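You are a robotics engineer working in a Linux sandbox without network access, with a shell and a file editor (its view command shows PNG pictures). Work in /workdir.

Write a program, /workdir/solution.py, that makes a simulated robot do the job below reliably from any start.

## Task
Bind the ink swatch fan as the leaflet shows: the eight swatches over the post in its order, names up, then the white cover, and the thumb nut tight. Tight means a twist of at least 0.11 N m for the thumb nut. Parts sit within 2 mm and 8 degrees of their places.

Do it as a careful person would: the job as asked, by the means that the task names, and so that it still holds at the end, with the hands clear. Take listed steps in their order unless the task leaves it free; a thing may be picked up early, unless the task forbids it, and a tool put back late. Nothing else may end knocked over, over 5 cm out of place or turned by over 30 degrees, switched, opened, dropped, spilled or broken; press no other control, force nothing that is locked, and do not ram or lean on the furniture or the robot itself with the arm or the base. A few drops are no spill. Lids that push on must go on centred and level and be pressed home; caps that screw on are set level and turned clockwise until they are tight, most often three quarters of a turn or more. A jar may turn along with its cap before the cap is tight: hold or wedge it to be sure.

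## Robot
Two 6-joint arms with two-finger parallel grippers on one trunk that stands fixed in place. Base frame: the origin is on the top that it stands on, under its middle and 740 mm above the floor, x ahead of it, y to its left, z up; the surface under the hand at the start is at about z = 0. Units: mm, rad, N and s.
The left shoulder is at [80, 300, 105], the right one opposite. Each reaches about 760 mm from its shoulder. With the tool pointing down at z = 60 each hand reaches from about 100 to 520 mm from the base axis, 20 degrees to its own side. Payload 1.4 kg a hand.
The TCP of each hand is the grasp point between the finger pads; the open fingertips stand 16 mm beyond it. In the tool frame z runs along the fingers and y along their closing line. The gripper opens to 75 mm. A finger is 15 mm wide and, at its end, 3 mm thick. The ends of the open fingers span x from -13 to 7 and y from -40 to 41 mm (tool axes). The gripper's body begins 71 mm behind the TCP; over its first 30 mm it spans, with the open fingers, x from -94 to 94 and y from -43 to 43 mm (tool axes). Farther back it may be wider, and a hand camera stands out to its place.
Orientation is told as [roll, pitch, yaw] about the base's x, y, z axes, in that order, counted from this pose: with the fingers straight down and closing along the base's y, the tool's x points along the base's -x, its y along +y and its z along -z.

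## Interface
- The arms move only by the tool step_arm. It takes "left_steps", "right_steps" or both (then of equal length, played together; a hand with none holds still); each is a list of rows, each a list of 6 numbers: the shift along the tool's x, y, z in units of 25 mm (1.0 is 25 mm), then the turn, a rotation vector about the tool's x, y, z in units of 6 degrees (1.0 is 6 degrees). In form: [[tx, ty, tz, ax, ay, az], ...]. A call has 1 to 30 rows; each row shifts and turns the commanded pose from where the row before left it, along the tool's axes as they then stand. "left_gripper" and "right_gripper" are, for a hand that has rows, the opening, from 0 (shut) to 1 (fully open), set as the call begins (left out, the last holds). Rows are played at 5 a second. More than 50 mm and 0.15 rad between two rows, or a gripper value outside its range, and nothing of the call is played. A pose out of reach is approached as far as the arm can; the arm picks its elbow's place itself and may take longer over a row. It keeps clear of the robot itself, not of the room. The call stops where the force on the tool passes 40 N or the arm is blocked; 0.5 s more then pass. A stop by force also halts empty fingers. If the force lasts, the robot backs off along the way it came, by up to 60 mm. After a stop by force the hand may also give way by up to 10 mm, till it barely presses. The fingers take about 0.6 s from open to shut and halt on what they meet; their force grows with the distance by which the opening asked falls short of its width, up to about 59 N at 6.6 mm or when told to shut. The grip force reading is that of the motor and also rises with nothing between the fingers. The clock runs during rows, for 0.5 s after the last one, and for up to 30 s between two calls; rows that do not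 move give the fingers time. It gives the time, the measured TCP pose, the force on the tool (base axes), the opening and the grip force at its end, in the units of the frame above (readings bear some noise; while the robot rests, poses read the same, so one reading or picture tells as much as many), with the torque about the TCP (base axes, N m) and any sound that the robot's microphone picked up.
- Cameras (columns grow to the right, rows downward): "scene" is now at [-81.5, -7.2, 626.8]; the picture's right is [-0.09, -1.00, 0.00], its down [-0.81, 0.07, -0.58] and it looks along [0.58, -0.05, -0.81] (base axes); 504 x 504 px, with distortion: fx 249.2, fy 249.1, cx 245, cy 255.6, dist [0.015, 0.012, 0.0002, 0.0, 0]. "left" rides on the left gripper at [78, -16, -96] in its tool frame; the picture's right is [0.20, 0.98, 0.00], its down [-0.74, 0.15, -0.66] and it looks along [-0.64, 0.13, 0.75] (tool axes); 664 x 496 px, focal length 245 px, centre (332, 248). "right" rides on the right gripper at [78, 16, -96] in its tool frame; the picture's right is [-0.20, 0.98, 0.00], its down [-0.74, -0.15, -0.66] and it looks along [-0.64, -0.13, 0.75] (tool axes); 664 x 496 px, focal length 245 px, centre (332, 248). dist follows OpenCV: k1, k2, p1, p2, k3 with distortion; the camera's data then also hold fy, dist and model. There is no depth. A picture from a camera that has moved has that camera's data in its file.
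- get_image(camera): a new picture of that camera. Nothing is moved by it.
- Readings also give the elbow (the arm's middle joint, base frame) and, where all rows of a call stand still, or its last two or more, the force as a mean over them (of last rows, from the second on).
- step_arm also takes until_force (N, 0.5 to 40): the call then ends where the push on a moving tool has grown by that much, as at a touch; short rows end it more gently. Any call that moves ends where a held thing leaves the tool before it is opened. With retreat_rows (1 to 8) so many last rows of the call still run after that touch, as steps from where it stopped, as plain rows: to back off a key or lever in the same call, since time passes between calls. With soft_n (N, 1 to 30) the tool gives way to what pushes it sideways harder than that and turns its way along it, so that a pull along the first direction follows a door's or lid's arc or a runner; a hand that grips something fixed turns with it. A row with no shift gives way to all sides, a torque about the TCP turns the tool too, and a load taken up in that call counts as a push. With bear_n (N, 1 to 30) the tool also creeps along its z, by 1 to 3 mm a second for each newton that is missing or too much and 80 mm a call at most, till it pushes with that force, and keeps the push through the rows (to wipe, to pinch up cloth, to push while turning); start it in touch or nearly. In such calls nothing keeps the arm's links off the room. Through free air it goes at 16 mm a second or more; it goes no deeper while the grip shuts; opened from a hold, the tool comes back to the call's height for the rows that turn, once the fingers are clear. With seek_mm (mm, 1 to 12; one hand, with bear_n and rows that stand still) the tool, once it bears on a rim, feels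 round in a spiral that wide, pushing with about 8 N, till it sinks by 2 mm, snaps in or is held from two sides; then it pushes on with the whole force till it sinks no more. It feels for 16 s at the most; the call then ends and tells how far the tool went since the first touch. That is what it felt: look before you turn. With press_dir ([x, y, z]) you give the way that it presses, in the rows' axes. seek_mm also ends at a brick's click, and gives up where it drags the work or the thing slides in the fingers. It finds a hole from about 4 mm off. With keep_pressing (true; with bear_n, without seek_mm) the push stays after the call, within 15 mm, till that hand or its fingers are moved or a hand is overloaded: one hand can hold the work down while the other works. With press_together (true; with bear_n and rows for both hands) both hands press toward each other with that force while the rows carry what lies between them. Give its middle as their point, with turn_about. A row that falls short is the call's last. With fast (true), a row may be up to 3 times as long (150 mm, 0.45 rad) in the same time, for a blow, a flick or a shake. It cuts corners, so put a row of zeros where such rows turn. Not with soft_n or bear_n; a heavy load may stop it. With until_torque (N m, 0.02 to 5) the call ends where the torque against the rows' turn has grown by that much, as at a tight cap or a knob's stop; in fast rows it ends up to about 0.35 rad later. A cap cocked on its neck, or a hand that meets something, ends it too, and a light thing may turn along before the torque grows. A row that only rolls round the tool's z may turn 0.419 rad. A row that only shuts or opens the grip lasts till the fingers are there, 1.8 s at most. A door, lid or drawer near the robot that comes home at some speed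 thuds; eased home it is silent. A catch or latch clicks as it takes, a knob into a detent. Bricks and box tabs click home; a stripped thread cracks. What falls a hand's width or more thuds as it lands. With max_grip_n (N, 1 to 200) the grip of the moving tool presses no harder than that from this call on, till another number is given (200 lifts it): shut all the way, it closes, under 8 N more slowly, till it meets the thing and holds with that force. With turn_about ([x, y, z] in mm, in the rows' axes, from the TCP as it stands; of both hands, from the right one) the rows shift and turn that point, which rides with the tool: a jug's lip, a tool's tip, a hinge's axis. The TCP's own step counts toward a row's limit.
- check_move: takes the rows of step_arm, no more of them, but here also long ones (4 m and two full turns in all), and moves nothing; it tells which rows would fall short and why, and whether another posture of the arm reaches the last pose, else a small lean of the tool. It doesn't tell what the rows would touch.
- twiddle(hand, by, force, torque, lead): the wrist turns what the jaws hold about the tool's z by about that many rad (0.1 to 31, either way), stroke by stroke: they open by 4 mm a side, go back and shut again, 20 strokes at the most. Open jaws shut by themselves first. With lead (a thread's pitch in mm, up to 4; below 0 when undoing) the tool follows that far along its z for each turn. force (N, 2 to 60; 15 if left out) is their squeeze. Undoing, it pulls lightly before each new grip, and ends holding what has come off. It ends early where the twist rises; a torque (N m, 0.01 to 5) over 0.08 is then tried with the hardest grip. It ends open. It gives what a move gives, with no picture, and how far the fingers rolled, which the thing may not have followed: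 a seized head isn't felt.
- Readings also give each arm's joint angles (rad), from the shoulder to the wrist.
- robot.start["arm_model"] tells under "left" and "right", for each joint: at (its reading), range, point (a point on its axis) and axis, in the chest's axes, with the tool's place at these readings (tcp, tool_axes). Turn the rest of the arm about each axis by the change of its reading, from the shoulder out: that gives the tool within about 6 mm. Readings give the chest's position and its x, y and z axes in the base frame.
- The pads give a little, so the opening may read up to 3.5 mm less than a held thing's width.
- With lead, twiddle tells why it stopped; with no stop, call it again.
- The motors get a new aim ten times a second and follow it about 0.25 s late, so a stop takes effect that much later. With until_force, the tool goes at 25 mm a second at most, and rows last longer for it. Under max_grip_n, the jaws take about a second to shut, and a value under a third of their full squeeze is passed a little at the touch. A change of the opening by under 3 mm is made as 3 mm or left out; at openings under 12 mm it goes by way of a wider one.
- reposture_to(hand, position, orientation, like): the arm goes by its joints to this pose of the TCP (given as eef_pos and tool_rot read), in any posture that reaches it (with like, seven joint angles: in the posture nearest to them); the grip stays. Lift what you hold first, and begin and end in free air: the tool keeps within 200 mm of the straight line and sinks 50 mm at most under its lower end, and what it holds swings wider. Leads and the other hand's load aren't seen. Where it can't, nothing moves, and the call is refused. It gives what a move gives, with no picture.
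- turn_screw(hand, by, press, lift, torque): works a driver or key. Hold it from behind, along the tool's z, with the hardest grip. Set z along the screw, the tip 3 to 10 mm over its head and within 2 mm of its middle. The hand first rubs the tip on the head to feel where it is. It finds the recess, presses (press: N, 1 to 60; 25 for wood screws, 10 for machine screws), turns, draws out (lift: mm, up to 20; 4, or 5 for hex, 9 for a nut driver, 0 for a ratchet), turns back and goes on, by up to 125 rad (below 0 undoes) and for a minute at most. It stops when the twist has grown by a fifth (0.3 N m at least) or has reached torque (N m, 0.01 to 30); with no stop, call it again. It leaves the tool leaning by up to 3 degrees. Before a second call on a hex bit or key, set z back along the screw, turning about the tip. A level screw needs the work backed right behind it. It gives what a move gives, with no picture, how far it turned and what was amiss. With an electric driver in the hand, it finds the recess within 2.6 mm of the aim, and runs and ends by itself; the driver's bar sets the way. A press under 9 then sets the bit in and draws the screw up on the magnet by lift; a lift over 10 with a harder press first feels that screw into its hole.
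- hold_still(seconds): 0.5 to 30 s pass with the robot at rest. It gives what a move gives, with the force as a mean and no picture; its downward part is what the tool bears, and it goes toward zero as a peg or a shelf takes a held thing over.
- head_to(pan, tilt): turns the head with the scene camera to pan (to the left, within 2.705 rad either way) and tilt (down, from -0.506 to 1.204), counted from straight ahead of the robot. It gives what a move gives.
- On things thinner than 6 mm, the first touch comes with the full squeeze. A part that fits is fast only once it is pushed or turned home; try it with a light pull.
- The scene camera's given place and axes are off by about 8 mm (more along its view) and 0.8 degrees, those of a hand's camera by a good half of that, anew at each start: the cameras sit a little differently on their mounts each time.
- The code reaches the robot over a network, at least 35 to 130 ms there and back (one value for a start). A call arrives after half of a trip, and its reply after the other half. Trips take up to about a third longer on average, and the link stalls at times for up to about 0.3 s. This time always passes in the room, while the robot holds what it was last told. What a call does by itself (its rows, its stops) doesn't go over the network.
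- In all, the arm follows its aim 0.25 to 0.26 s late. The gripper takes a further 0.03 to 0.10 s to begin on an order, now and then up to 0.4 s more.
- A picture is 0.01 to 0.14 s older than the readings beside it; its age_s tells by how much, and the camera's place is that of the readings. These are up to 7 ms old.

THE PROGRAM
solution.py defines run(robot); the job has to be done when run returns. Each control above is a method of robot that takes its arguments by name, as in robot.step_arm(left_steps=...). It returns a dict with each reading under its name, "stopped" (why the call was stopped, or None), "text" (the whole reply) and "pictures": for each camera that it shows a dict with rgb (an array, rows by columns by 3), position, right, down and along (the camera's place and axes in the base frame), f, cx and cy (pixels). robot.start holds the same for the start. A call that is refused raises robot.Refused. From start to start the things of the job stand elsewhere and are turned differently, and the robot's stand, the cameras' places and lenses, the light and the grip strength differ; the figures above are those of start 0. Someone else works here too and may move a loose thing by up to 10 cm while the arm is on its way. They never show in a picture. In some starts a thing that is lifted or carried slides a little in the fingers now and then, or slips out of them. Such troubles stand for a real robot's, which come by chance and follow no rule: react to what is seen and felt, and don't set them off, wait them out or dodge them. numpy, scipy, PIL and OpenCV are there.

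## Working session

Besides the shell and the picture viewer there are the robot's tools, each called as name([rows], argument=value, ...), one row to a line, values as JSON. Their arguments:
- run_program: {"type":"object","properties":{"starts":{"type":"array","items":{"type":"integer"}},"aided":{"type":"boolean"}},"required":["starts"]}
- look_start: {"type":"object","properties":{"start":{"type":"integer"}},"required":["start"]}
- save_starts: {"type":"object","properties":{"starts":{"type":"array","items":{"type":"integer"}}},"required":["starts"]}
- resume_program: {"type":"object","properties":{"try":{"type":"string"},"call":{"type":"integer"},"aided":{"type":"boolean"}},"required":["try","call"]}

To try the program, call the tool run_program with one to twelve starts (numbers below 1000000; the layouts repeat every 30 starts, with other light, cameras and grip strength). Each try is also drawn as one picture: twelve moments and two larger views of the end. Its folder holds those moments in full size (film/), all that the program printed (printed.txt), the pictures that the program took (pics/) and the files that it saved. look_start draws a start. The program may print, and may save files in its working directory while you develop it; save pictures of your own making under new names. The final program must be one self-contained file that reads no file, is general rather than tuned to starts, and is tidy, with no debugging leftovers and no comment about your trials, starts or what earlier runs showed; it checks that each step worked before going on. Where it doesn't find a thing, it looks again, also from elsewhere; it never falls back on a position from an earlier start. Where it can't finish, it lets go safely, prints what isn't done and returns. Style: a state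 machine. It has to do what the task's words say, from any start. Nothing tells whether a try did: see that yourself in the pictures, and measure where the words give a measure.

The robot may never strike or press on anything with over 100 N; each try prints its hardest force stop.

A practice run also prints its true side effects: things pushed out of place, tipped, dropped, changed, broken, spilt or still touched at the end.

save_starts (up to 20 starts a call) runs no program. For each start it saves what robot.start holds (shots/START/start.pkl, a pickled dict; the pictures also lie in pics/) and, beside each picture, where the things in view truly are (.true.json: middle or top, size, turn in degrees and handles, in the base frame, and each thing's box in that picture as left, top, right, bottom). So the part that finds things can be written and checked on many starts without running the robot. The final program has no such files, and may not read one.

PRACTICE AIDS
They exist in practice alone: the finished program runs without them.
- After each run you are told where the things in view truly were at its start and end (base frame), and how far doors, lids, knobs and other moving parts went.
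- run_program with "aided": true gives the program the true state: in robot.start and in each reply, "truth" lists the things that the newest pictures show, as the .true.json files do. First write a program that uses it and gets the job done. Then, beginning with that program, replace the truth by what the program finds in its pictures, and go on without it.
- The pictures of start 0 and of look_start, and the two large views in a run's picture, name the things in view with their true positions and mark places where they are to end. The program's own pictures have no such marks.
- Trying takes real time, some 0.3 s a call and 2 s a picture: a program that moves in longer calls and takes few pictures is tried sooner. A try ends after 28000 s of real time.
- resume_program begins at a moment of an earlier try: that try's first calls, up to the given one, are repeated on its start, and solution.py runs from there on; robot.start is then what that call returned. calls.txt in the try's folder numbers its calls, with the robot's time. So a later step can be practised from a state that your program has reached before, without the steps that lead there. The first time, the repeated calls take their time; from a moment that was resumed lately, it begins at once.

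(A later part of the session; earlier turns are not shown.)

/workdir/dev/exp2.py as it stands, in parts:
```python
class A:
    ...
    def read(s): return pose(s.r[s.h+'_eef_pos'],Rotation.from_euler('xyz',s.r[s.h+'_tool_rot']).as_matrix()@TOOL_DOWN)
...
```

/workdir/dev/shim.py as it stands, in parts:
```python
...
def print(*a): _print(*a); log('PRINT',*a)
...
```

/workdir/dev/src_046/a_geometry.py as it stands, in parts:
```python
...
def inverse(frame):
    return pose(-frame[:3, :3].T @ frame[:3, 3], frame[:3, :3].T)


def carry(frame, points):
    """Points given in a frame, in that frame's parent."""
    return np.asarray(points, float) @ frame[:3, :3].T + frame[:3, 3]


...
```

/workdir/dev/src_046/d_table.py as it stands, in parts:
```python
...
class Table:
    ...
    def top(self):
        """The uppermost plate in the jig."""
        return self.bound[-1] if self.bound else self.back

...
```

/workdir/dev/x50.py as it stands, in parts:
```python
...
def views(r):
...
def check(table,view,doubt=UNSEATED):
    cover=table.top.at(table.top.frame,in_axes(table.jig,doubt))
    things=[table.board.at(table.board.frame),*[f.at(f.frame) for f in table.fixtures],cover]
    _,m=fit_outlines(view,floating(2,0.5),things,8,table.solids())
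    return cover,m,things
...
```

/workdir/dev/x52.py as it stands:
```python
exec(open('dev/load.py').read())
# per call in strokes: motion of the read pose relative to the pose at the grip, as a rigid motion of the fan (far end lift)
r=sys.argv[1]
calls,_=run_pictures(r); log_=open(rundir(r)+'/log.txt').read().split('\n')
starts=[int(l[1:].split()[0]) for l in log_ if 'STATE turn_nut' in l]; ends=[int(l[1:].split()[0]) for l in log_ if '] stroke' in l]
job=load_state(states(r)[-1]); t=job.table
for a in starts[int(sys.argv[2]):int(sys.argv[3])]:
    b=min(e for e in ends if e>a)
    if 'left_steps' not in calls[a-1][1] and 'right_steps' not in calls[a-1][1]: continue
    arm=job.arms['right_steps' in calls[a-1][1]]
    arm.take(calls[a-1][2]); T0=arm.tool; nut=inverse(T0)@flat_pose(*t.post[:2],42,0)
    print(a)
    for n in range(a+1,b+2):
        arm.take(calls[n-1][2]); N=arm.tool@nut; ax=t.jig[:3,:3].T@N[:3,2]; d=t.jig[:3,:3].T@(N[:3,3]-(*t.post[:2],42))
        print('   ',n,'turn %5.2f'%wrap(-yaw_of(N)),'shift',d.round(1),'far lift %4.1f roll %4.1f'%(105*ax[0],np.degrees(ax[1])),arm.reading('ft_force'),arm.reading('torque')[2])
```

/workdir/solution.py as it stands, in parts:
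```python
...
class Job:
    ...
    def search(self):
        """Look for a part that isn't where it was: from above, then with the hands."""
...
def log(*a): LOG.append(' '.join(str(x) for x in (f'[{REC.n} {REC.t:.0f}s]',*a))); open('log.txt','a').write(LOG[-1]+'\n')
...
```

run_program(starts=[198,159,126,202,203,204,205,206,207,209,215,218])

```text
start 198: the program ran to its end; ended at 919 s after 477 calls; force stops 0; side effects: none; picture: runs/047_start198/film.png
truly, at the start (base frame, mm): red swatch middle [302.0, 85.0, 20.0], turned 0.0 degrees; orange swatch middle [438.0, 85.0, 20.0], turned -180.0 degrees; yellow swatch middle [438.0, -235.0, 20.0], turned 0.0 degrees; green swatch middle [302.0, 225.0, 20.0], turned 0.0 degrees; blue swatch middle [302.0, -165.0, 20.0], turned -180.0 degrees; purple swatch middle [438.0, 225.0, 20.0], turned -180.0 degrees; brown swatch middle [438.0, -165.0, 20.0], turned 0.0 degrees; grey swatch middle [302.0, 155.0, 20.0], turned -180.0 degrees; fan front cover middle [438.0, 155.0, 21.0], turned 0.0 degrees; thumb nut middle [493.0, -286.0, 17.0], turned 135.0 degrees; fan back cover middle [370.0, -40.0, 32.0], turned -90.0 degrees; beige project board middle [370.0, -40.0, 23.0], turned -90.0 degrees; leaflet middle [625.0, -55.0, 133.0], turned -89.0 degrees; green t-shirt middle [571.0, 648.0, 34.0], its own corners (two of the hem, then the upper outer ends) [[539.0, 637.0, 13.0], [565.0, 630.0, 5.0], [629.0, 562.0, 5.0], [544.0, 748.0, 6.0]], the middle of its top edge [615.0, 665.0, 6.0], 21% lying open; shirt basket middle [570.0, 650.0, 43.0], turned -90.0 degrees; folded red t-shirt middle [145.0, 655.0, 31.0], turned -89.0 degrees
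truly, at the end (base frame, mm): red swatch middle [370.0, -40.0, 21.0], turned -91.0 degrees; orange swatch middle [370.0, -39.0, 23.0], turned -90.0 degrees; yellow swatch middle [370.0, -39.0, 25.0], turned -90.0 degrees; grey swatch middle [370.0, -39.0, 35.0], turned -90.0 degrees; fan front cover middle [370.0, -39.0, 37.0], turned -90.0 degrees; thumb nut middle [370.0, 5.0, 45.0], turned 125.0 degrees; folded red t-shirt middle [145.0, 655.0, 31.0], turned -89.0 degrees; folded red t-shirt middle [155.0, 659.0, 10.0], turned -91.0 degrees; green t-shirt middle [571.0, 648.0, 34.0], its own corners (two of the hem, then the upper outer ends) [[539.0, 637.0, 13.0], [565.0, 630.0, 5.0], [629.0, 562.0, 5.0], [544.0, 748.0, 6.0]], the middle of its top edge [615.0, 665.0, 6.0], 21% lying open; shirt basket middle [570.0, 650.0, 43.0], turned -90.0 degrees
The fan is bound and its nut is tight.
real 2411 cpu 53

start 159: the program ran to its end; ended at 835 s after 450 calls; force stops 0; side effects: none; picture: runs/047_start159/film.png
truly, at the start (base frame, mm): red swatch middle [252.0, 85.0, 20.0], turned 0.0 degrees; orange swatch middle [388.0, 85.0, 20.0], turned -180.0 degrees; yellow swatch middle [388.0, -235.0, 20.0], turned 0.0 degrees; green swatch middle [252.0, 225.0, 20.0], turned 0.0 degrees; blue swatch middle [252.0, -165.0, 20.0], turned -180.0 degrees; purple swatch middle [388.0, 225.0, 20.0], turned -180.0 degrees; brown swatch middle [388.0, -165.0, 20.0], turned 0.0 degrees; grey swatch middle [252.0, 155.0, 20.0], turned -180.0 degrees; fan front cover middle [388.0, 155.0, 21.0], turned 0.0 degrees; thumb nut middle [255.0, -83.0, 17.0], turned 175.0 degrees; fan back cover middle [320.0, -40.0, 32.0], turned -90.0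 degrees; beige project board middle [320.0, -40.0, 23.0], turned -90.0 degrees; leaflet middle [585.0, -38.0, 133.0], turned -91.0 degrees; green t-shirt middle [521.0, 648.0, 34.0], its own corners (two of the hem, then the upper outer ends) [[489.0, 637.0, 13.0], [515.0, 630.0, 5.0], [579.0, 562.0, 5.0], [494.0, 748.0, 6.0]], the middle of its top edge [565.0, 665.0, 6.0], 21% lying open; shirt basket middle [520.0, 650.0, 43.0], turned -90.0 degrees
truly, at the end (base frame, mm): orange swatch middle [320.0, -40.0, 23.0], turned -90.0 degrees; yellow swatch middle [320.0, -40.0, 25.0], turned -90.0 degrees; blue swatch middle [320.0, -40.0, 29.0], turned -90.0 degrees; purple swatch middle [320.0, -40.0, 31.0], turned -91.0 degrees; brown swatch middle [320.0, -40.0, 33.0], turned -91.0 degrees; grey swatch middle [320.0, -40.0, 35.0], turned -91.0 degrees; fan front cover middle [320.0, -40.0, 37.0], turned -90.0 degrees; thumb nut middle [320.0, 5.0, 45.0], turned 61.0 degrees; folded red t-shirt middle [95.0, 655.0, 31.0], turned -89.0 degrees; folded red t-shirt middle [105.0, 659.0, 10.0], turned -91.0 degrees; green t-shirt middle [521.0, 648.0, 34.0], its own corners (two of the hem, then the upper outer ends) [[489.0, 637.0, 13.0], [515.0, 630.0, 5.0], [579.0, 562.0, 5.0], [494.0, 748.0, 6.0]], the middle of its top edge [565.0, 665.0, 6.0], 21% lying open; shirt basket middle [520.0, 650.0, 43.0], turned -90.0 degrees; fan back cover middle [320.0, -40.0, 32.0], turned -90.0 degrees; beige project board middle [320.0, -40.0, 23.0], turned -90.0 degrees
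lower: stopped in row 7 (left hand): the held thing left the tool; the commanded pose is now the measured one
The fan is bound and its nut is tight.
real 2232 cpu 60

start 126: the program ran to its end; ended at 794 s after 434 calls; force stops 0; side effects: none; picture: runs/047_start126/film.png
truly, at the start (base frame, mm): red swatch middle [302.0, 135.0, 20.0], turned 0.0 degrees; orange swatch middle [438.0, 135.0, 20.0], turned -180.0 degrees; yellow swatch middle [438.0, -185.0, 20.0], turned 0.0 degrees; green swatch middle [302.0, 275.0, 20.0], turned 0.0 degrees; blue swatch middle [302.0, -115.0, 20.0], turned -180.0 degrees; purple swatch middle [438.0, 275.0, 20.0], turned -180.0 degrees; brown swatch middle [438.0, -115.0, 20.0], turned 0.0 degrees; grey swatch middle [302.0, 205.0, 20.0], turned -180.0 degrees; fan front cover middle [438.0, 205.0, 21.0], turned 0.0 degrees; thumb nut middle [301.0, -27.0, 17.0], turned 52.0 degrees; fan back cover middle [370.0, 10.0, 32.0], turned -90.0 degrees; beige project board middle [370.0, 10.0, 23.0], turned -90.0 degrees; leaflet middle [633.0, 37.0, 133.0], turned -90.0 degrees; green t-shirt middle [571.0, 698.0, 34.0], its own corners (two of the hem, then the upper outer ends) [[539.0, 687.0, 13.0], [565.0, 680.0, 5.0], [629.0, 612.0, 5.0], [544.0, 798.0, 6.0]], the middle of its top edge [615.0, 715.0, 6.0], 21% lying open
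truly, at the end (base frame, mm): grey swatch middle [370.0, 10.0, 35.0], turned -91.0 degrees; fan front cover middle [370.0, 10.0, 37.0], turned -91.0 degrees; thumb nut middle [370.0, 55.0, 45.0], turned -27.0 degrees; folded red t-shirt middle [145.0, 705.0, 31.0], turned -89.0 degrees; folded red t-shirt middle [155.0, 709.0, 10.0], turned -91.0 degrees; green t-shirt middle [571.0, 698.0, 34.0], its own corners (two of the hem, then the upper outer ends) [[539.0, 687.0, 13.0], [565.0, 680.0, 5.0], [629.0, 612.0, 5.0], [544.0, 798.0, 6.0]], the middle of its top edge [615.0, 715.0, 6.0], 21% lying open; shirt basket middle [570.0, 700.0, 43.0], turned -90.0 degrees
The fan is bound and its nut is tight.
real 2167 cpu 58

start 202: the program ran to its end; ended at 938 s after 501 calls; force stops 0; side effects: none; picture: runs/047_start202/film.png
truly, at the start (base frame, mm): red swatch middle [302.0, 135.0, 20.0], turned 0.0 degrees; orange swatch middle [438.0, 135.0, 20.0], turned -180.0 degrees; yellow swatch middle [438.0, -185.0, 20.0], turned 0.0 degrees; green swatch middle [302.0, 275.0, 20.0], turned 0.0 degrees; blue swatch middle [302.0, -115.0, 20.0], turned -180.0 degrees; purple swatch middle [438.0, 275.0, 20.0], turned -180.0 degrees; brown swatch middle [438.0, -115.0, 20.0], turned 0.0 degrees; grey swatch middle [302.0, 205.0, 20.0], turned -180.0 degrees; fan front cover middle [438.0, 205.0, 21.0], turned 0.0 degrees; thumb nut middle [444.0, -283.0, 17.0], turned -46.0 degrees; leaflet middle [637.0, 121.0, 133.0], turned -91.0 degrees; fan back cover middle [370.0, 10.0, 32.0], turned -90.0 degrees; beige project board middle [370.0, 10.0, 23.0], turned -90.0 degrees; green t-shirt middle [571.0, 698.0, 34.0], its own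 corners (two of the hem, then the upper outer ends) [[539.0, 687.0, 13.0], [565.0, 680.0, 5.0], [629.0, 612.0, 5.0], [544.0, 798.0, 6.0]], the middle of its top edge [615.0, 715.0, 6.0], 21% lying open; shirt basket middle [570.0, 700.0, 43.0], turned -90.0 degrees
truly, at the end (base frame, mm): grey swatch middle [369.0, 10.0, 35.0], turned -91.0 degrees; fan front cover middle [369.0, 11.0, 37.0], turned -91.0 degrees; thumb nut middle [370.0, 55.0, 45.0], turned 107.0 degrees; folded red t-shirt middle [145.0, 705.0, 31.0], turned -89.0 degrees; folded red t-shirt middle [155.0, 709.0, 10.0], turned -91.0 degrees; green t-shirt middle [571.0, 698.0, 34.0], its own corners (two of the hem, then the upper outer ends) [[539.0, 687.0, 13.0], [565.0, 680.0, 5.0], [629.0, 612.0, 5.0], [544.0, 798.0, 6.0]], the middle of its top edge [615.0, 715.0, 6.0], 21% lying open; shirt basket middle [570.0, 700.0, 43.0], turned -90.0 degrees
thread: stopped in row 5 (left hand): the held thing left the tool; the commanded pose is now the measured one
pick: the blue part isn't as it was in the fingers
recover: stopped in row 1 (left hand): the held thing left the tool; the commanded pose is now the measured one
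The fan is bound and its nut is tight.
real 2473 cpu 55

start 203: the program ran to its end; ended at 849 s after 449 calls; force stops 0; side effects: none; picture: runs/047_start203/film.png
truly, at the start (base frame, mm): red swatch middle [252.0, 135.0, 20.0], turned 0.0 degrees; orange swatch middle [388.0, 135.0, 20.0], turned -180.0 degrees; yellow swatch middle [388.0, -185.0, 20.0], turned 0.0 degrees; green swatch middle [252.0, 275.0, 20.0], turned 0.0 degrees; blue swatch middle [252.0, -115.0, 20.0], turned -180.0 degrees; purple swatch middle [388.0, 275.0, 20.0], turned -180.0 degrees; brown swatch middle [388.0, -115.0, 20.0], turned 0.0 degrees; grey swatch middle [252.0, 205.0, 20.0], turned -180.0 degrees; fan front cover middle [388.0, 205.0, 21.0], turned 0.0 degrees; thumb nut middle [351.0, -276.0, 17.0], turned -28.0 degrees; fan back cover middle [320.0, 10.0, 32.0], turned -90.0 degrees; beige project board middle [320.0, 10.0, 23.0], turned -90.0 degrees; leaflet middle [580.0, 10.0, 133.0], turned -90.0 degrees; green t-shirt middle [521.0, 698.0, 34.0], its own corners (two of the hem, then the upper outer ends) [[489.0, 687.0, 13.0], [515.0, 680.0, 5.0], [579.0, 612.0, 5.0], [494.0, 798.0, 6.0]], the middle of its top edge [565.0, 715.0, 6.0], 21% lying open; shirt basket middle [520.0, 700.0, 43.0], turned -90.0 degrees
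truly, at the end (base frame, mm): red swatch middle [320.0, 10.0, 21.0], turned -90.0 degrees; orange swatch middle [320.0, 10.0, 23.0], turned -90.0 degrees; green swatch middle [320.0, 10.0, 27.0], turned -90.0 degrees; blue swatch middle [320.0, 10.0, 29.0], turned -90.0 degrees; brown swatch middle [320.0, 11.0, 33.0], turned -90.0 degrees; grey swatch middle [320.0, 11.0, 35.0], turned -89.0 degrees; fan front cover middle [320.0, 11.0, 37.0], turned -89.0 degrees; thumb nut middle [320.0, 55.0, 45.0], turned 137.0 degrees; folded red t-shirt middle [95.0, 705.0, 31.0], turned -89.0 degrees; folded red t-shirt middle [105.0, 709.0, 10.0], turned -91.0 degrees; green t-shirt middle [521.0, 698.0, 34.0], its own corners (two of the hem, then the upper outer ends) [[489.0, 687.0, 13.0], [515.0, 680.0, 5.0], [579.0, 612.0, 5.0], [494.0, 798.0, 6.0]], the middle of its top edge [565.0, 715.0, 6.0], 21% lying open; shirt basket middle [520.0, 700.0, 43.0], turned -90.0 degrees
lower: the purple part isn't as it was in the fingers
The fan is bound and its nut is tight.
real 2342 cpu 55

start 204: the program ran to its end; ended at 831 s after 445 calls; force stops 0; side effects: none; picture: runs/047_start204/film.png
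truly, at the start (base frame, mm): red swatch middle [202.0, 185.0, 20.0], turned 0.0 degrees; orange swatch middle [338.0, 185.0, 20.0], turned -180.0 degrees; yellow swatch middle [338.0, -135.0, 20.0], turned 0.0 degrees; green swatch middle [202.0, 325.0, 20.0], turned 0.0 degrees; blue swatch middle [202.0, -65.0, 20.0], turned -180.0 degrees; purple swatch middle [338.0, 325.0, 20.0], turned -180.0 degrees; brown swatch middle [338.0, -65.0, 20.0], turned 0.0 degrees; grey swatch middle [202.0, 255.0, 20.0], turned -180.0 degrees; fan front cover middle [338.0, 255.0, 21.0], turned 0.0 degrees; thumb nut middle [179.0, -220.0, 17.0], turned 149.0 degrees; leaflet middle [532.0, 77.0, 133.0], turned -92.0 degrees; fan back cover middle [270.0, 60.0, 32.0], turned -90.0 degrees; beige project board middle [270.0, 60.0, 23.0], turned -90.0 degrees
truly, at the end (base frame, mm): red swatch middle [269.0, 60.0, 21.0], turned -91.0 degrees; yellow swatch middle [270.0, 60.0, 25.0], turned -90.0 degrees; blue swatch middle [270.0, 60.0, 29.0], turned -90.0 degrees; purple swatch middle [270.0, 60.0, 31.0], turned -90.0 degrees; grey swatch middle [270.0, 60.0, 35.0], turned -90.0 degrees; fan front cover middle [270.0, 60.0, 37.0], turned -90.0 degrees; thumb nut middle [270.0, 105.0, 45.0], turned -29.0 degrees; green t-shirt middle [471.0, 748.0, 34.0], its own corners (two of the hem, then the upper outer ends) [[439.0, 737.0, 13.0], [465.0, 730.0, 5.0], [529.0, 662.0, 5.0], [444.0, 848.0, 6.0]], the middle of its top edge [515.0, 765.0, 6.0], 21% lying open; shirt basket middle [470.0, 750.0, 43.0], turned -90.0 degrees; beige project board middle [270.0, 60.0, 23.0], turned -90.0 degrees; folded red t-shirt middle [45.0, 755.0, 31.0], turned -89.0 degrees; folded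 red t-shirt middle [55.0, 759.0, 10.0], turned -91.0 degrees; leaflet middle [532.0, 77.0, 133.0], turned -92.0 degrees
thread: stopped in row 13 (left hand): the held thing left the tool; the commanded pose is now the measured one
The fan is bound and its nut is tight.
real 2248 cpu 51

start 205: the program ran to its end; ended at 758 s after 427 calls; force stops 0; side effects: none; picture: runs/047_start205/film.png
truly, at the start (base frame, mm): red swatch middle [202.0, 185.0, 20.0], turned 0.0 degrees; orange swatch middle [338.0, 185.0, 20.0], turned -180.0 degrees; yellow swatch middle [338.0, -135.0, 20.0], turned 0.0 degrees; green swatch middle [202.0, 325.0, 20.0], turned 0.0 degrees; blue swatch middle [202.0, -65.0, 20.0], turned -180.0 degrees; purple swatch middle [338.0, 325.0, 20.0], turned -180.0 degrees; brown swatch middle [338.0, -65.0, 20.0], turned 0.0 degrees; grey swatch middle [202.0, 255.0, 20.0], turned -180.0 degrees; fan front cover middle [338.0, 255.0, 21.0], turned 0.0 degrees; thumb nut middle [218.0, -226.0, 17.0], turned -60.0 degrees; fan back cover middle [270.0, 60.0, 32.0], turned -90.0 degrees; beige project board middle [270.0, 60.0, 23.0], turned -90.0 degrees; leaflet middle [533.0, -7.0, 133.0], turned -88.0 degrees
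truly, at the end (base frame, mm): yellow swatch middle [270.0, 60.0, 25.0], turned -90.0 degrees; purple swatch middle [270.0, 60.0, 31.0], turned -90.0 degrees; fan front cover middle [270.0, 60.0, 37.0], turned -90.0 degrees; thumb nut middle [270.0, 105.0, 45.0], turned 107.0 degrees; green t-shirt middle [471.0, 748.0, 34.0], its own corners (two of the hem, then the upper outer ends) [[439.0, 737.0, 13.0], [465.0, 730.0, 5.0], [529.0, 662.0, 5.0], [444.0, 848.0, 6.0]], the middle of its top edge [515.0, 765.0, 6.0], 21% lying open; fan back cover middle [270.0, 60.0, 32.0], turned -90.0 degrees; shirt basket middle [470.0, 750.0, 43.0], turned -90.0 degrees; beige project board middle [270.0, 60.0, 23.0], turned -90.0 degrees; folded red t-shirt middle [45.0, 755.0, 31.0], turned -89.0 degrees; folded red t-shirt middle [55.0, 759.0, 10.0], turned -91.0 degrees
The fan is bound and its nut is tight.
real 2105 cpu 45

start 206: the program ran to its end; ended at 815 s after 432 calls; force stops 0; side effects: none; picture: runs/047_start206/film.png
truly, at the start (base frame, mm): red swatch middle [252.0, 135.0, 20.0], turned 0.0 degrees; orange swatch middle [388.0, 135.0, 20.0], turned -180.0 degrees; yellow swatch middle [388.0, -185.0, 20.0], turned 0.0 degrees; green swatch middle [252.0, 275.0, 20.0], turned 0.0 degrees; blue swatch middle [252.0, -115.0, 20.0], turned -180.0 degrees; purple swatch middle [388.0, 275.0, 20.0], turned -180.0 degrees; brown swatch middle [388.0, -115.0, 20.0], turned 0.0 degrees; grey swatch middle [252.0, 205.0, 20.0], turned -180.0 degrees; fan front cover middle [388.0, 205.0, 21.0], turned 0.0 degrees; thumb nut middle [415.0, -236.0, 17.0], turned -141.0 degrees; fan back cover middle [320.0, 10.0, 32.0], turned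 -90.0 degrees; leaflet middle [588.0, 44.0, 133.0], turned -90.0 degrees; beige project board middle [320.0, 10.0, 23.0], turned -90.0 degrees; green t-shirt middle [521.0, 698.0, 34.0], its own corners (two of the hem, then the upper outer ends) [[489.0, 687.0, 13.0], [515.0, 680.0, 5.0], [579.0, 612.0, 5.0], [494.0, 798.0, 6.0]], the middle of its top edge [565.0, 715.0, 6.0], 21% lying open; shirt basket middle [520.0, 700.0, 43.0], turned -90.0 degrees
truly, at the end (base frame, mm): orange swatch middle [320.0, 11.0, 23.0], turned -90.0 degrees; yellow swatch middle [320.0, 11.0, 25.0], turned -90.0 degrees; green swatch middle [320.0, 10.0, 27.0], turned -90.0 degrees; brown swatch middle [320.0, 10.0, 33.0], turned -90.0 degrees; grey swatch middle [320.0, 10.0, 35.0], turned -90.0 degrees; fan front cover middle [320.0, 11.0, 37.0], turned -90.0 degrees; thumb nut middle [320.0, 55.0, 45.0], turned 28.0 degrees; folded red t-shirt middle [95.0, 705.0, 31.0], turned -89.0 degrees; folded red t-shirt middle [105.0, 709.0, 10.0], turned -91.0 degrees; green t-shirt middle [521.0, 698.0, 34.0], its own corners (two of the hem, then the upper outer ends) [[489.0, 687.0, 13.0], [515.0, 680.0, 5.0], [579.0, 612.0, 5.0], [494.0, 798.0, 6.0]], the middle of its top edge [565.0, 715.0, 6.0], 21% lying open; shirt basket middle [520.0, 700.0, 43.0], turned -90.0 degrees
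The fan is bound and its nut is tight.
real 2223 cpu 49

start 207: the program ran to its end; ended at 840 s after 446 calls; force stops 0; side effects: none; picture: runs/047_start207/film.png
truly, at the start (base frame, mm): red swatch middle [252.0, 135.0, 20.0], turned 0.0 degrees; orange swatch middle [388.0, 135.0, 20.0], turned -180.0 degrees; yellow swatch middle [388.0, -185.0, 20.0], turned 0.0 degrees; green swatch middle [252.0, 275.0, 20.0], turned 0.0 degrees; blue swatch middle [252.0, -115.0, 20.0], turned -180.0 degrees; purple swatch middle [388.0, 275.0, 20.0], turned -180.0 degrees; brown swatch middle [388.0, -115.0, 20.0], turned 0.0 degrees; grey swatch middle [252.0, 205.0, 20.0], turned -180.0 degrees; fan front cover middle [388.0, 205.0, 21.0], turned 0.0 degrees; thumb nut middle [254.0, -242.0, 17.0], turned 126.0 degrees; fan back cover middle [320.0, 10.0, 32.0], turned -90.0 degrees; beige project board middle [320.0, 10.0, 23.0], turned -90.0 degrees; leaflet middle [584.0, 32.0, 133.0], turned -91.0 degrees; green t-shirt middle [521.0, 698.0, 34.0], its own corners (two of the hem, then the upper outer ends) [[489.0, 687.0, 13.0], [515.0, 680.0, 5.0], [579.0, 612.0, 5.0], [494.0, 798.0, 6.0]], the middle of its top edge [565.0, 715.0, 6.0], 21% lying open; shirt basket middle [520.0, 700.0, 43.0], turned -90.0 degrees
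truly, at the end (base frame, mm): orange swatch middle [320.0, 11.0, 23.0], turned -90.0 degrees; green swatch middle [320.0, 11.0, 27.0], turned -90.0 degrees; brown swatch middle [320.0, 11.0, 33.0], turned -90.0 degrees; grey swatch middle [320.0, 11.0, 35.0], turned -90.0 degrees; fan front cover middle [320.0, 11.0, 37.0], turned -90.0 degrees; thumb nut middle [320.0, 55.0, 45.0], turned -63.0 degrees; folded red t-shirt middle [95.0, 705.0, 31.0], turned -89.0 degrees; green t-shirt middle [521.0, 698.0, 34.0], its own corners (two of the hem, then the upper outer ends) [[489.0, 687.0, 13.0], [515.0, 680.0, 5.0], [579.0, 612.0, 5.0], [494.0, 798.0, 6.0]], the middle of its top edge [565.0, 715.0, 6.0], 21% lying open; folded red t-shirt middle [105.0, 709.0, 10.0], turned -91.0 degrees; shirt basket middle [520.0, 700.0, 43.0], turned -90.0 degrees
The fan is bound and its nut is tight.
real 2347 cpu 48

start 209: the program ran to its end; ended at 803 s after 433 calls; force stops 0; side effects: none; picture: runs/047_start209/film.png
truly, at the start (base frame, mm): red swatch middle [202.0, 185.0, 20.0], turned 0.0 degrees; orange swatch middle [338.0, 185.0, 20.0], turned -180.0 degrees; yellow swatch middle [338.0, -135.0, 20.0], turned 0.0 degrees; green swatch middle [202.0, 325.0, 20.0], turned 0.0 degrees; blue swatch middle [202.0, -65.0, 20.0], turned -180.0 degrees; purple swatch middle [338.0, 325.0, 20.0], turned -180.0 degrees; brown swatch middle [338.0, -65.0, 20.0], turned 0.0 degrees; grey swatch middle [202.0, 255.0, 20.0], turned -180.0 degrees; fan front cover middle [338.0, 255.0, 21.0], turned 0.0 degrees; thumb nut middle [200.0, 28.0, 17.0], turned 144.0 degrees; leaflet middle [525.0, 80.0, 133.0], turned -89.0 degrees; fan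 back cover middle [270.0, 60.0, 32.0], turned -90.0 degrees; beige project board middle [270.0, 60.0, 23.0], turned -90.0 degrees
truly, at the end (base frame, mm): red swatch middle [270.0, 60.0, 21.0], turned -90.0 degrees; grey swatch middle [270.0, 60.0, 35.0], turned -91.0 degrees; fan front cover middle [270.0, 60.0, 37.0], turned -91.0 degrees; thumb nut middle [270.0, 105.0, 45.0], turned 54.0 degrees; green t-shirt middle [471.0, 748.0, 34.0], its own corners (two of the hem, then the upper outer ends) [[439.0, 737.0, 13.0], [465.0, 730.0, 5.0], [529.0, 662.0, 5.0], [444.0, 848.0, 6.0]], the middle of its top edge [515.0, 765.0, 6.0], 21% lying open; shirt basket middle [470.0, 750.0, 43.0], turned -90.0 degrees; fan back cover middle [270.0, 60.0, 32.0], turned -90.0 degrees; folded red t-shirt middle [45.0, 755.0, 31.0], turned -89.0 degrees; beige project board middle [270.0, 60.0, 23.0], turned -90.0 degrees; folded red t-shirt middle [55.0, 759.0, 10.0], turned -91.0 degrees; leaflet middle [525.0, 80.0, 133.0], turned -89.0 degrees
The fan is bound and its nut is tight.
real 2356 cpu 76

start 215: the program ran to its end; ended at 752 s after 430 calls; force stops 0; side effects: none; picture: runs/047_start215/film.png
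truly, at the start (base frame, mm): red swatch middle [202.0, 185.0, 20.0], turned 0.0 degrees; orange swatch middle [338.0, 185.0, 20.0], turned -180.0 degrees; yellow swatch middle [338.0, -135.0, 20.0], turned 0.0 degrees; green swatch middle [202.0, 325.0, 20.0], turned 0.0 degrees; blue swatch middle [202.0, -65.0, 20.0], turned -180.0 degrees; purple swatch middle [338.0, 325.0, 20.0], turned -180.0 degrees; brown swatch middle [338.0, -65.0, 20.0], turned 0.0 degrees; grey swatch middle [202.0, 255.0, 20.0], turned -180.0 degrees; fan front cover middle [338.0, 255.0, 21.0], turned 0.0 degrees; thumb nut middle [238.0, -202.0, 17.0], turned -1.0 degrees; leaflet middle [530.0, 60.0, 133.0], turned -90.0 degrees; fan back cover middle [270.0, 60.0, 32.0], turned -90.0 degrees; beige project board middle [270.0, 60.0, 23.0], turned -90.0 degrees
truly, at the end (base frame, mm): red swatch middle [269.0, 60.0, 21.0], turned -90.0 degrees; orange swatch middle [269.0, 60.0, 23.0], turned -90.0 degrees; green swatch middle [269.0, 60.0, 27.0], turned -90.0 degrees; purple swatch middle [270.0, 60.0, 31.0], turned -91.0 degrees; grey swatch middle [269.0, 60.0, 35.0], turned -90.0 degrees; fan front cover middle [269.0, 60.0, 37.0], turned -90.0 degrees; thumb nut middle [270.0, 105.0, 45.0], turned 170.0 degrees; green t-shirt middle [471.0, 748.0, 34.0], its own corners (two of the hem, then the upper outer ends) [[439.0, 737.0, 13.0], [465.0, 730.0, 5.0], [529.0, 662.0, 5.0], [444.0, 848.0, 6.0]], the middle of its top edge [515.0, 765.0, 6.0], 21% lying open; shirt basket middle [470.0, 750.0, 43.0], turned -90.0 degrees; fan back cover middle [270.0, 60.0, 32.0], turned -90.0 degrees; beige project board middle [270.0, 60.0, 23.0], turned -90.0 degrees; folded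 red t-shirt middle [45.0, 755.0, 31.0], turned -89.0 degrees; folded red t-shirt middle [55.0, 759.0, 10.0], turned -91.0 degrees
The fan is bound and its nut is tight.
real 2067 cpu 50

start 218: the program ran to its end; ended at 806 s after 439 calls; force stops 0; side effects: none; picture: runs/047_start218/film.png
truly, at the start (base frame, mm): red swatch middle [202.0, 135.0, 20.0], turned 0.0 degrees; orange swatch middle [338.0, 135.0, 20.0], turned -180.0 degrees; yellow swatch middle [338.0, -185.0, 20.0], turned 0.0 degrees; green swatch middle [202.0, 275.0, 20.0], turned 0.0 degrees; blue swatch middle [202.0, -115.0, 20.0], turned -180.0 degrees; purple swatch middle [338.0, 275.0, 20.0], turned -180.0 degrees; brown swatch middle [338.0, -115.0, 20.0], turned 0.0 degrees; grey swatch middle [202.0, 205.0, 20.0], turned -180.0 degrees; fan front cover middle [338.0, 205.0, 21.0], turned 0.0 degrees; thumb nut middle [384.0, -261.0, 17.0], turned -170.0 degrees; leaflet middle [529.0, 21.0, 133.0], turned -89.0 degrees; fan back cover middle [270.0, 10.0, 32.0], turned -90.0 degrees; beige project board middle [270.0, 10.0, 23.0], turned -90.0 degrees; green t-shirt middle [471.0, 698.0, 34.0], its own corners (two of the hem, then the upper outer ends) [[439.0, 687.0, 13.0], [465.0, 680.0, 5.0], [529.0, 612.0, 5.0], [444.0, 798.0, 6.0]], the middle of its top edge [515.0, 715.0, 6.0], 21% lying open; shirt basket middle [470.0, 700.0, 43.0], turned -90.0 degrees
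truly, at the end (base frame, mm): red swatch middle [270.0, 9.0, 21.0], turned -91.0 degrees; orange swatch middle [270.0, 9.0, 23.0], turned -91.0 degrees; yellow swatch middle [270.0, 9.0, 25.0], turned -91.0 degrees; green swatch middle [270.0, 9.0, 27.0], turned -91.0 degrees; blue swatch middle [269.0, 9.0, 29.0], turned -91.0 degrees; purple swatch middle [270.0, 9.0, 31.0], turned -91.0 degrees; brown swatch middle [269.0, 9.0, 33.0], turned -91.0 degrees; grey swatch middle [269.0, 9.0, 35.0], turned -91.0 degrees; fan front cover middle [270.0, 9.0, 37.0], turned -91.0 degrees; thumb nut middle [270.0, 54.0, 45.0], turned 112.0 degrees; green t-shirt middle [471.0, 698.0, 34.0], its own corners (two of the hem, then the upper outer ends) [[439.0, 687.0, 13.0], [465.0, 680.0, 5.0], [529.0, 612.0, 5.0], [444.0, 798.0, 6.0]], the middle of its top edge [515.0, 715.0, 6.0], 21% lying open; shirt basket middle [470.0, 700.0, 43.0], turned -90.0 degrees; folded red t-shirt middle [45.0, 705.0, 31.0], turned -89.0 degrees; folded red t-shirt middle [55.0, 709.0, 10.0], turned -91.0 degrees
The fan is bound and its nut is tight.
real 2266 cpu 48
```

```bash
cd /workdir; cp -r src dev/src_047; for d in runs/047_*; do echo $(basename $d) $(grep -c "] stroke" $d/log.txt) strokes; grep "] stroke\|] nut " $d/log.txt | tail -4 | cut -d']' -f2- | cut -c1-150; grep -h SOUND $d/log.txt | cut -c1-120| head -3; done
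```

```text
047_start126 12 strokes
 stroke 3.6 [0.11, 0.07, 0.07, 0.06, 0.07, 0.11, 0.08, 0.08, 0.07, 0.1, 0.1, 0.06, 0.08, 0.12, 0.1] 22.9 [ 0.34  0.76 11.4 ] idle 0.07
 nut True -0.1 [-0.02  0.51 -0.64]
 stroke 3.6 [0.24, 0.21, 0.24] 22.9 [ 1.22  0.4  11.78] idle 0.07
 nut True -0.1 [-0.31 -0.24 -0.04]
047_start159 12 strokes
 stroke 3.6 [0.05, 0.06, 0.03, 0.06, 0.06, 0.07, 0.04, 0.06, 0.08, 0.04, 0.08, 0.13, 0.07, 0.09, 0.17] 22.6 [-0.2   1.61 13.02] idle 0.07
 nut True 0.3 [ 0.1   0.09 -0.19]
 stroke 3.6 [0.16, 0.19, 0.26, 0.35] 22.6 [ 0.24  0.16 12.15] idle 0.07
 nut True 0.1 [ 0.44  1.8  -0.44]
047_start198 12 strokes
 stroke 3.6 [0.05, 0.02, 0.07, 0.09, 0.07, 0.08, 0.08, 0.05, 0.03, 0.08, 0.1, 0.1, 0.09, 0.06, 0.09] 22.5 [ 1.56  2.19 11.89] idle 0.065
 nut True 0.5 [ 0.44  0.69 -0.7 ]
 stroke 3.6 [0.06, 0.18, 0.3, 0.32] 22.8 [-0.32 -0.38 12.46] idle 0.065
 nut True 0.4 [ 0.15 -2.1   0.53]
047_start202 12 strokes
 stroke 3.6 [0.09, 0.07, 0.05, 0.06, -0.01, 0.03, 0.08, 0.06, 0.09, 0.07, 0.06, 0.07, 0.09, 0.15, 0.12] 22.9 [-0.62  0.59 14.22] idle 0.07
 nut True 0.1 [ 0.19  0.03 -1.02]
 stroke 3.6 [0.1, 0.19, 0.2, 0.15, 0.29, 0.23, 0.15, 0.32] 22.9 [-0.45 -0.04 11.04] idle 0.07
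 nut True 0.1 [-0.19  0.45 -1.49]
047_start203 12 strokes
 stroke 3.6 [0.06, 0.08, 0.1, 0.07, 0.07, 0.11, 0.08, 0.08, 0.07, 0.09, 0.12, 0.09, 0.07, 0.09, 0.13] 22.8 [ 0.29  0.15 13.63] idle 0.06
 nut True 0.4 [-0.11 -0.21 -0.65]
 stroke 3.6 [0.14, 0.17, 0.3, 0.16, 0.33] 22.4 [ 1.09 -0.77 11.71] idle 0.06
 nut True 0.4 [0.74 0.65 0.11]
047_start204 12 strokes
 stroke 3.6 [0.04, 0.06, 0.02, 0.06, 0.08, 0.03, 0.05, 0.07, 0.04, 0.06, 0.04, 0.04, 0.07, 0.1, 0.14] 22.8 [-0.44  1.12 11.97] idle 0.06
 nut True 0.2 [-0.51  0.38  0.66]
 stroke 3.6 [0.17, 0.17, 0.33, 0.3] 22.5 [ 1.19 -0.09 10.67] idle 0.06
 nut True -0.1 [-0.12 -0.01  0.64]
047_start205 12 strokes
 stroke 3.6 [0.02, 0.02, 0.09, 0.08, 0.06, 0.1, 0.06, 0.09, 0.1, 0.06, 0.08, 0.13, 0.05, 0.09, 0.14] 22.9 [-0.24  0.99 12.07] idle 0.08
 nut True 0.1 [ 0.75 -0.71  0.67]
 stroke 3.61 [0.12, 0.18, 0.31, 0.28] 22.9 [ 0.77 -0.32 12.28] idle 0.08
 nut True 0.0 [ 0.88  0.06 -0.81]
047_start206 12 strokes
 stroke 3.6 [0.06, 0.03, 0.04, 0.08, 0.05, 0.08, 0.06, 0.04, 0.07, 0.06, 0.1, 0.05, 0.11, 0.11, 0.14] 22.8 [ 0.05  0.36 12.21] idle 0.07
 nut True 0.7 [ 0.32  0.59 -0.34]
 stroke 3.6 [0.1, 0.22, 0.26, 0.32] 22.4 [ 1.74  0.27 12.09] idle 0.07
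 nut True 0.4 [-0.57 -0.35  0.38]
047_start207 12 strokes
 stroke 3.6 [0.06, 0.07, 0.12, 0.07, 0.1, 0.06, 0.06, 0.06, 0.1, 0.07, 0.02, 0.04, 0.04, 0.06, 0.16] 23.0 [ 0.32  1.5  11.27] idle 0.065
 nut True 0.3 [ 1.37 -0.53  0.24]
 stroke 3.6 [0.17, 0.21, 0.25, 0.26] 22.4 [ 1.39 -0.04 11.95] idle 0.065
 nut True 0.1 [1.08 0.91 1.29]
047_start209 12 strokes
 stroke 3.61 [0.08, 0.09, 0.06, -0.02, 0.08, 0.08, 0.06, 0.07, 0.09, 0.09, 0.04, 0.07, 0.07, 0.1, 0.15] 23.0 [-0.86  1.   11.62] idle 0.08
 nut True -0.1 [-0.03 -0.48  0.31]
 stroke 3.6 [0.14, 0.24, 0.21, 0.24, 0.25, 0.24, 0.24, 0.16, 0.27] 22.8 [ 0.64 -2.58 11.48] idle 0.08
 nut True -0.0 [0.45 0.01 0.06]
047_start215 12 strokes
 stroke 3.6 [0.03, 0.03, 0.07, 0.06, 0.06, 0.07, 0.01, 0.07, 0.08, 0.05, 0.07, 0.05, 0.06, 0.11, 0.14] 22.6 [-0.51  0.97 12.34] idle 0.065
 nut True 0.5 [ 0.42 -0.34  0.66]
 stroke 3.6 [0.2, 0.25, 0.31] 22.8 [ 0.97 -0.51 12.67] idle 0.065
 nut True 0.3 [ 0.2   0.48 -0.65]
047_start218 12 strokes
 stroke 3.59 [0.07, 0.07, 0.05, 0.07, 0.1, 0.05, 0.07, 0.1, 0.04, 0.09, 0.03, 0.07, 0.1, 0.1, 0.11] 22.6 [-1.28  0.85 11.68] idle 0.06
 nut True -0.6 [-0.36  1.02  0.85]
 stroke 3.6 [0.11, 0.18, 0.3, 0.28] 22.9 [ 0.17 -0.3  11.43] idle 0.06
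 nut True -0.6 [0.91 0.73 0.82]
```

```bash
cd /workdir && cat > dev/x56.py <<'EOF'
exec(open('dev/x50.py').read().split("if __name__")[0])
r=sys.argv[1]; rows=[]
for n,job,arm,v in views(r):
    t=job.table; cover,m,things=check(t,v)
    loc=lambda x: carry(inverse(t.top.frame),carry(cover.frame,(x,0,0)))-(x,0,0)
    rows.append((loc(45)[2],loc(-45)[2]))
rows=np.array(rows); print(r,arm.side,'far z',' '.join(f'{x:3.1f}' for x in rows[:,1]),'| post z max',rows[1:,0].max().round(1))
EOF
for d in runs/047_*; do python3 dev/x56.py $(basename $d); done; python3 dev/x52.py 047_start159 10 14 | cut -c1-100;
```

```text
047_start126 left far z 2.1 1.6 1.6 1.6 1.4 1.5 1.5 2.0 1.9 2.1 2.0 1.9 2.0 | post z max 1.9
047_start159 left far z 1.2 1.0 0.9 0.9 0.9 1.0 0.9 1.1 1.2 1.1 1.1 1.0 1.0 | post z max 1.9
047_start198 left far z 2.4 0.8 0.8 0.9 1.1 1.0 0.9 1.3 1.3 1.3 1.2 1.1 1.0 | post z max 1.7
047_start202 left far z 0.9 1.5 1.4 1.5 1.5 1.5 1.5 1.8 1.9 1.9 1.9 1.7 1.6 | post z max 1.7
047_start203 left far z 2.7 1.3 1.3 1.3 1.3 1.2 1.4 1.6 1.6 1.5 1.5 1.4 1.3 | post z max 1.9
047_start204 left far z 1.1 1.3 1.2 1.2 1.2 1.1 1.1 1.6 1.6 1.7 1.6 1.5 1.3 | post z max 1.7
047_start205 left far z 1.7 1.2 1.2 1.2 1.0 1.2 1.2 1.5 1.5 1.5 1.5 1.4 1.4 | post z max 1.3
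047_start206 left far z 1.3 1.0 1.1 1.0 1.2 1.0 0.9 1.3 1.5 1.3 1.4 1.3 1.1 | post z max 1.9
047_start207 left far z 1.1 1.3 1.3 1.3 1.3 1.2 1.2 1.5 1.5 1.6 1.5 1.6 1.5 | post z max 1.8
047_start209 left far z 0.9 1.4 1.5 1.4 1.4 1.5 1.5 1.8 1.8 1.8 1.8 1.7 1.5 | post z max 1.7
047_start215 left far z 2.2 1.3 1.3 1.2 1.2 1.0 1.2 1.5 1.5 1.5 1.5 1.4 1.3 | post z max 1.7
047_start218 right far z 0.2 0.7 0.6 0.8 0.5 0.7 0.6 1.1 1.1 1.0 1.1 0.8 0.9 | post z max 1.7
421
    422 turn  0.13 shift [ 1.2 -0.5 -0.6] far lift -0.6 roll -0.6 [-4.3, 3.7, 1.4] 0.05
    423 turn  0.37 shift [ 0.5  0.  -0.6] far lift -0.3 roll -0.8 [-2.4, 4.4, 1.2] 0.06
    424 turn  0.62 shift [ 0.4 -0.4 -1. ] far lift  0.5 roll -0.5 [-2.1, 2.0, 2.3] 0.03
    425 turn  0.87 shift [ 0.4 -0.2 -0.9] far lift -0.1 roll -0.4 [-5.3, 5.0, 1.3] 0.06
    426 turn  1.12 shift [ 0.4 -0.1 -0.9] far lift -0.1 roll -0.5 [-0.1, 1.2, 3.2] 0.06
    427 turn  1.36 shift [ 0.3 -0.1 -0.9] far lift -0.2 roll -0.3 [-4.8, 6.4, 1.0] 0.07
    428 turn  1.61 shift [ 0.2 -0.5 -0.8] far lift -0.2 roll -0.1 [-3.2, 3.6, 1.5] 0.04
    429 turn  1.86 shift [-0.1 -0.2 -0.7] far lift  0.1 roll -0.0 [0.5, -1.0, 3.6] 0.06
    430 turn  2.11 shift [-0.3 -0.5 -0.5] far lift  0.1 roll -0.3 [2.3, -2.2, 4.1] 0.08
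    431 turn  2.36 shift [-0.6 -0.3 -0.6] far lift  0.3 roll -0.3 [1.6, -1.7, 4.4] 0.04
    432 turn  2.61 shift [-0.2  0.5 -0.5] far lift  0.2 roll -0.2 [-1.8, 3.7, 0.9] 0.08
    433 turn  2.86 shift [ 0.1 -0.6 -0.7] far lift  0.1 roll -0.3 [-0.1, 0.1, 4.5] 0.13
    434 turn  3.11 shift [-0.7  0.4 -0.7] far lift  0.2 roll -0.3 [2.0, -4.8, 7.0] 0.07
    435 turn -2.93 shift [-0.5  0.5 -0.9] far lift  0.1 roll -0.2 [1.9, -3.6, 4.9] 0.09
    436 turn -2.69 shift [ 0.6  0.1 -1. ] far lift  0.4 roll -0.2 [2.6, -6.1, 5.4] 0.17
    437 turn -2.69 shift [ 0.5 -1.6  0.6] far lift  0.3 roll -0.0 [-2.2, 2.3, -2.6] 0.0
441
    442 turn  0.11 shift [ 1.4 -0.8 -0.1] far lift -0.4 roll -0.3 [-5.3, 4.4, 1.0] 0.16
    443 turn  0.35 shift [-0.1 -0.  -0.3] far lift -0.1 roll -0.3 [-1.5, 2.0, 2.8] 0.19
    444 turn  0.59 shift [ 0.  -0.1 -0.5] far lift  0.3 roll -0.7 [-4.2, 3.0, 2.6] 0.26
    445 turn  0.83 shift [ 0.1 -0.2 -0.7] far lift  0.1 roll -0.9 [-3.2, 3.3, 1.4] 0.35
    446 turn  0.86 shift [ 0.3 -1.5  3.2] far lift  1.3 roll -0.2 [-1.5, 1.0, -1.4] 0.07
```

```bash
cd /workdir && python3 - <<'EOF'
import pickle,glob,re,collections
c=collections.Counter()
for d in sorted(glob.glob('runs/047_*')):
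    s,calls,fix=pickle.load(open(d+'/log.pkl','rb'))
    for name,kw,rep in calls:
        for l in rep['text'].split('\n'):
            if re.search('sound|heard|thud|crack|click',l): c[d[5:],l[:80]]+=1
    del calls
print(c)
EOF
python3 dev/final.py && grep -n "log(\|debug\|pickle\|open(" solution.py; tail -8 solution.py
```

```text
Counter()
undefined set()
2170 lines
301:    logs = np.log((rgb + 12.0) / (board + 12.0))
649:    brightness = np.log(view.sample(view.project(points)).sum(2) + 36)
            print("Not done: these parts are not on the post:", ", ".join(left))


def run(robot):
    job = Job(robot)
    state = job.survey
    while state:
        state = job.step(state)
```

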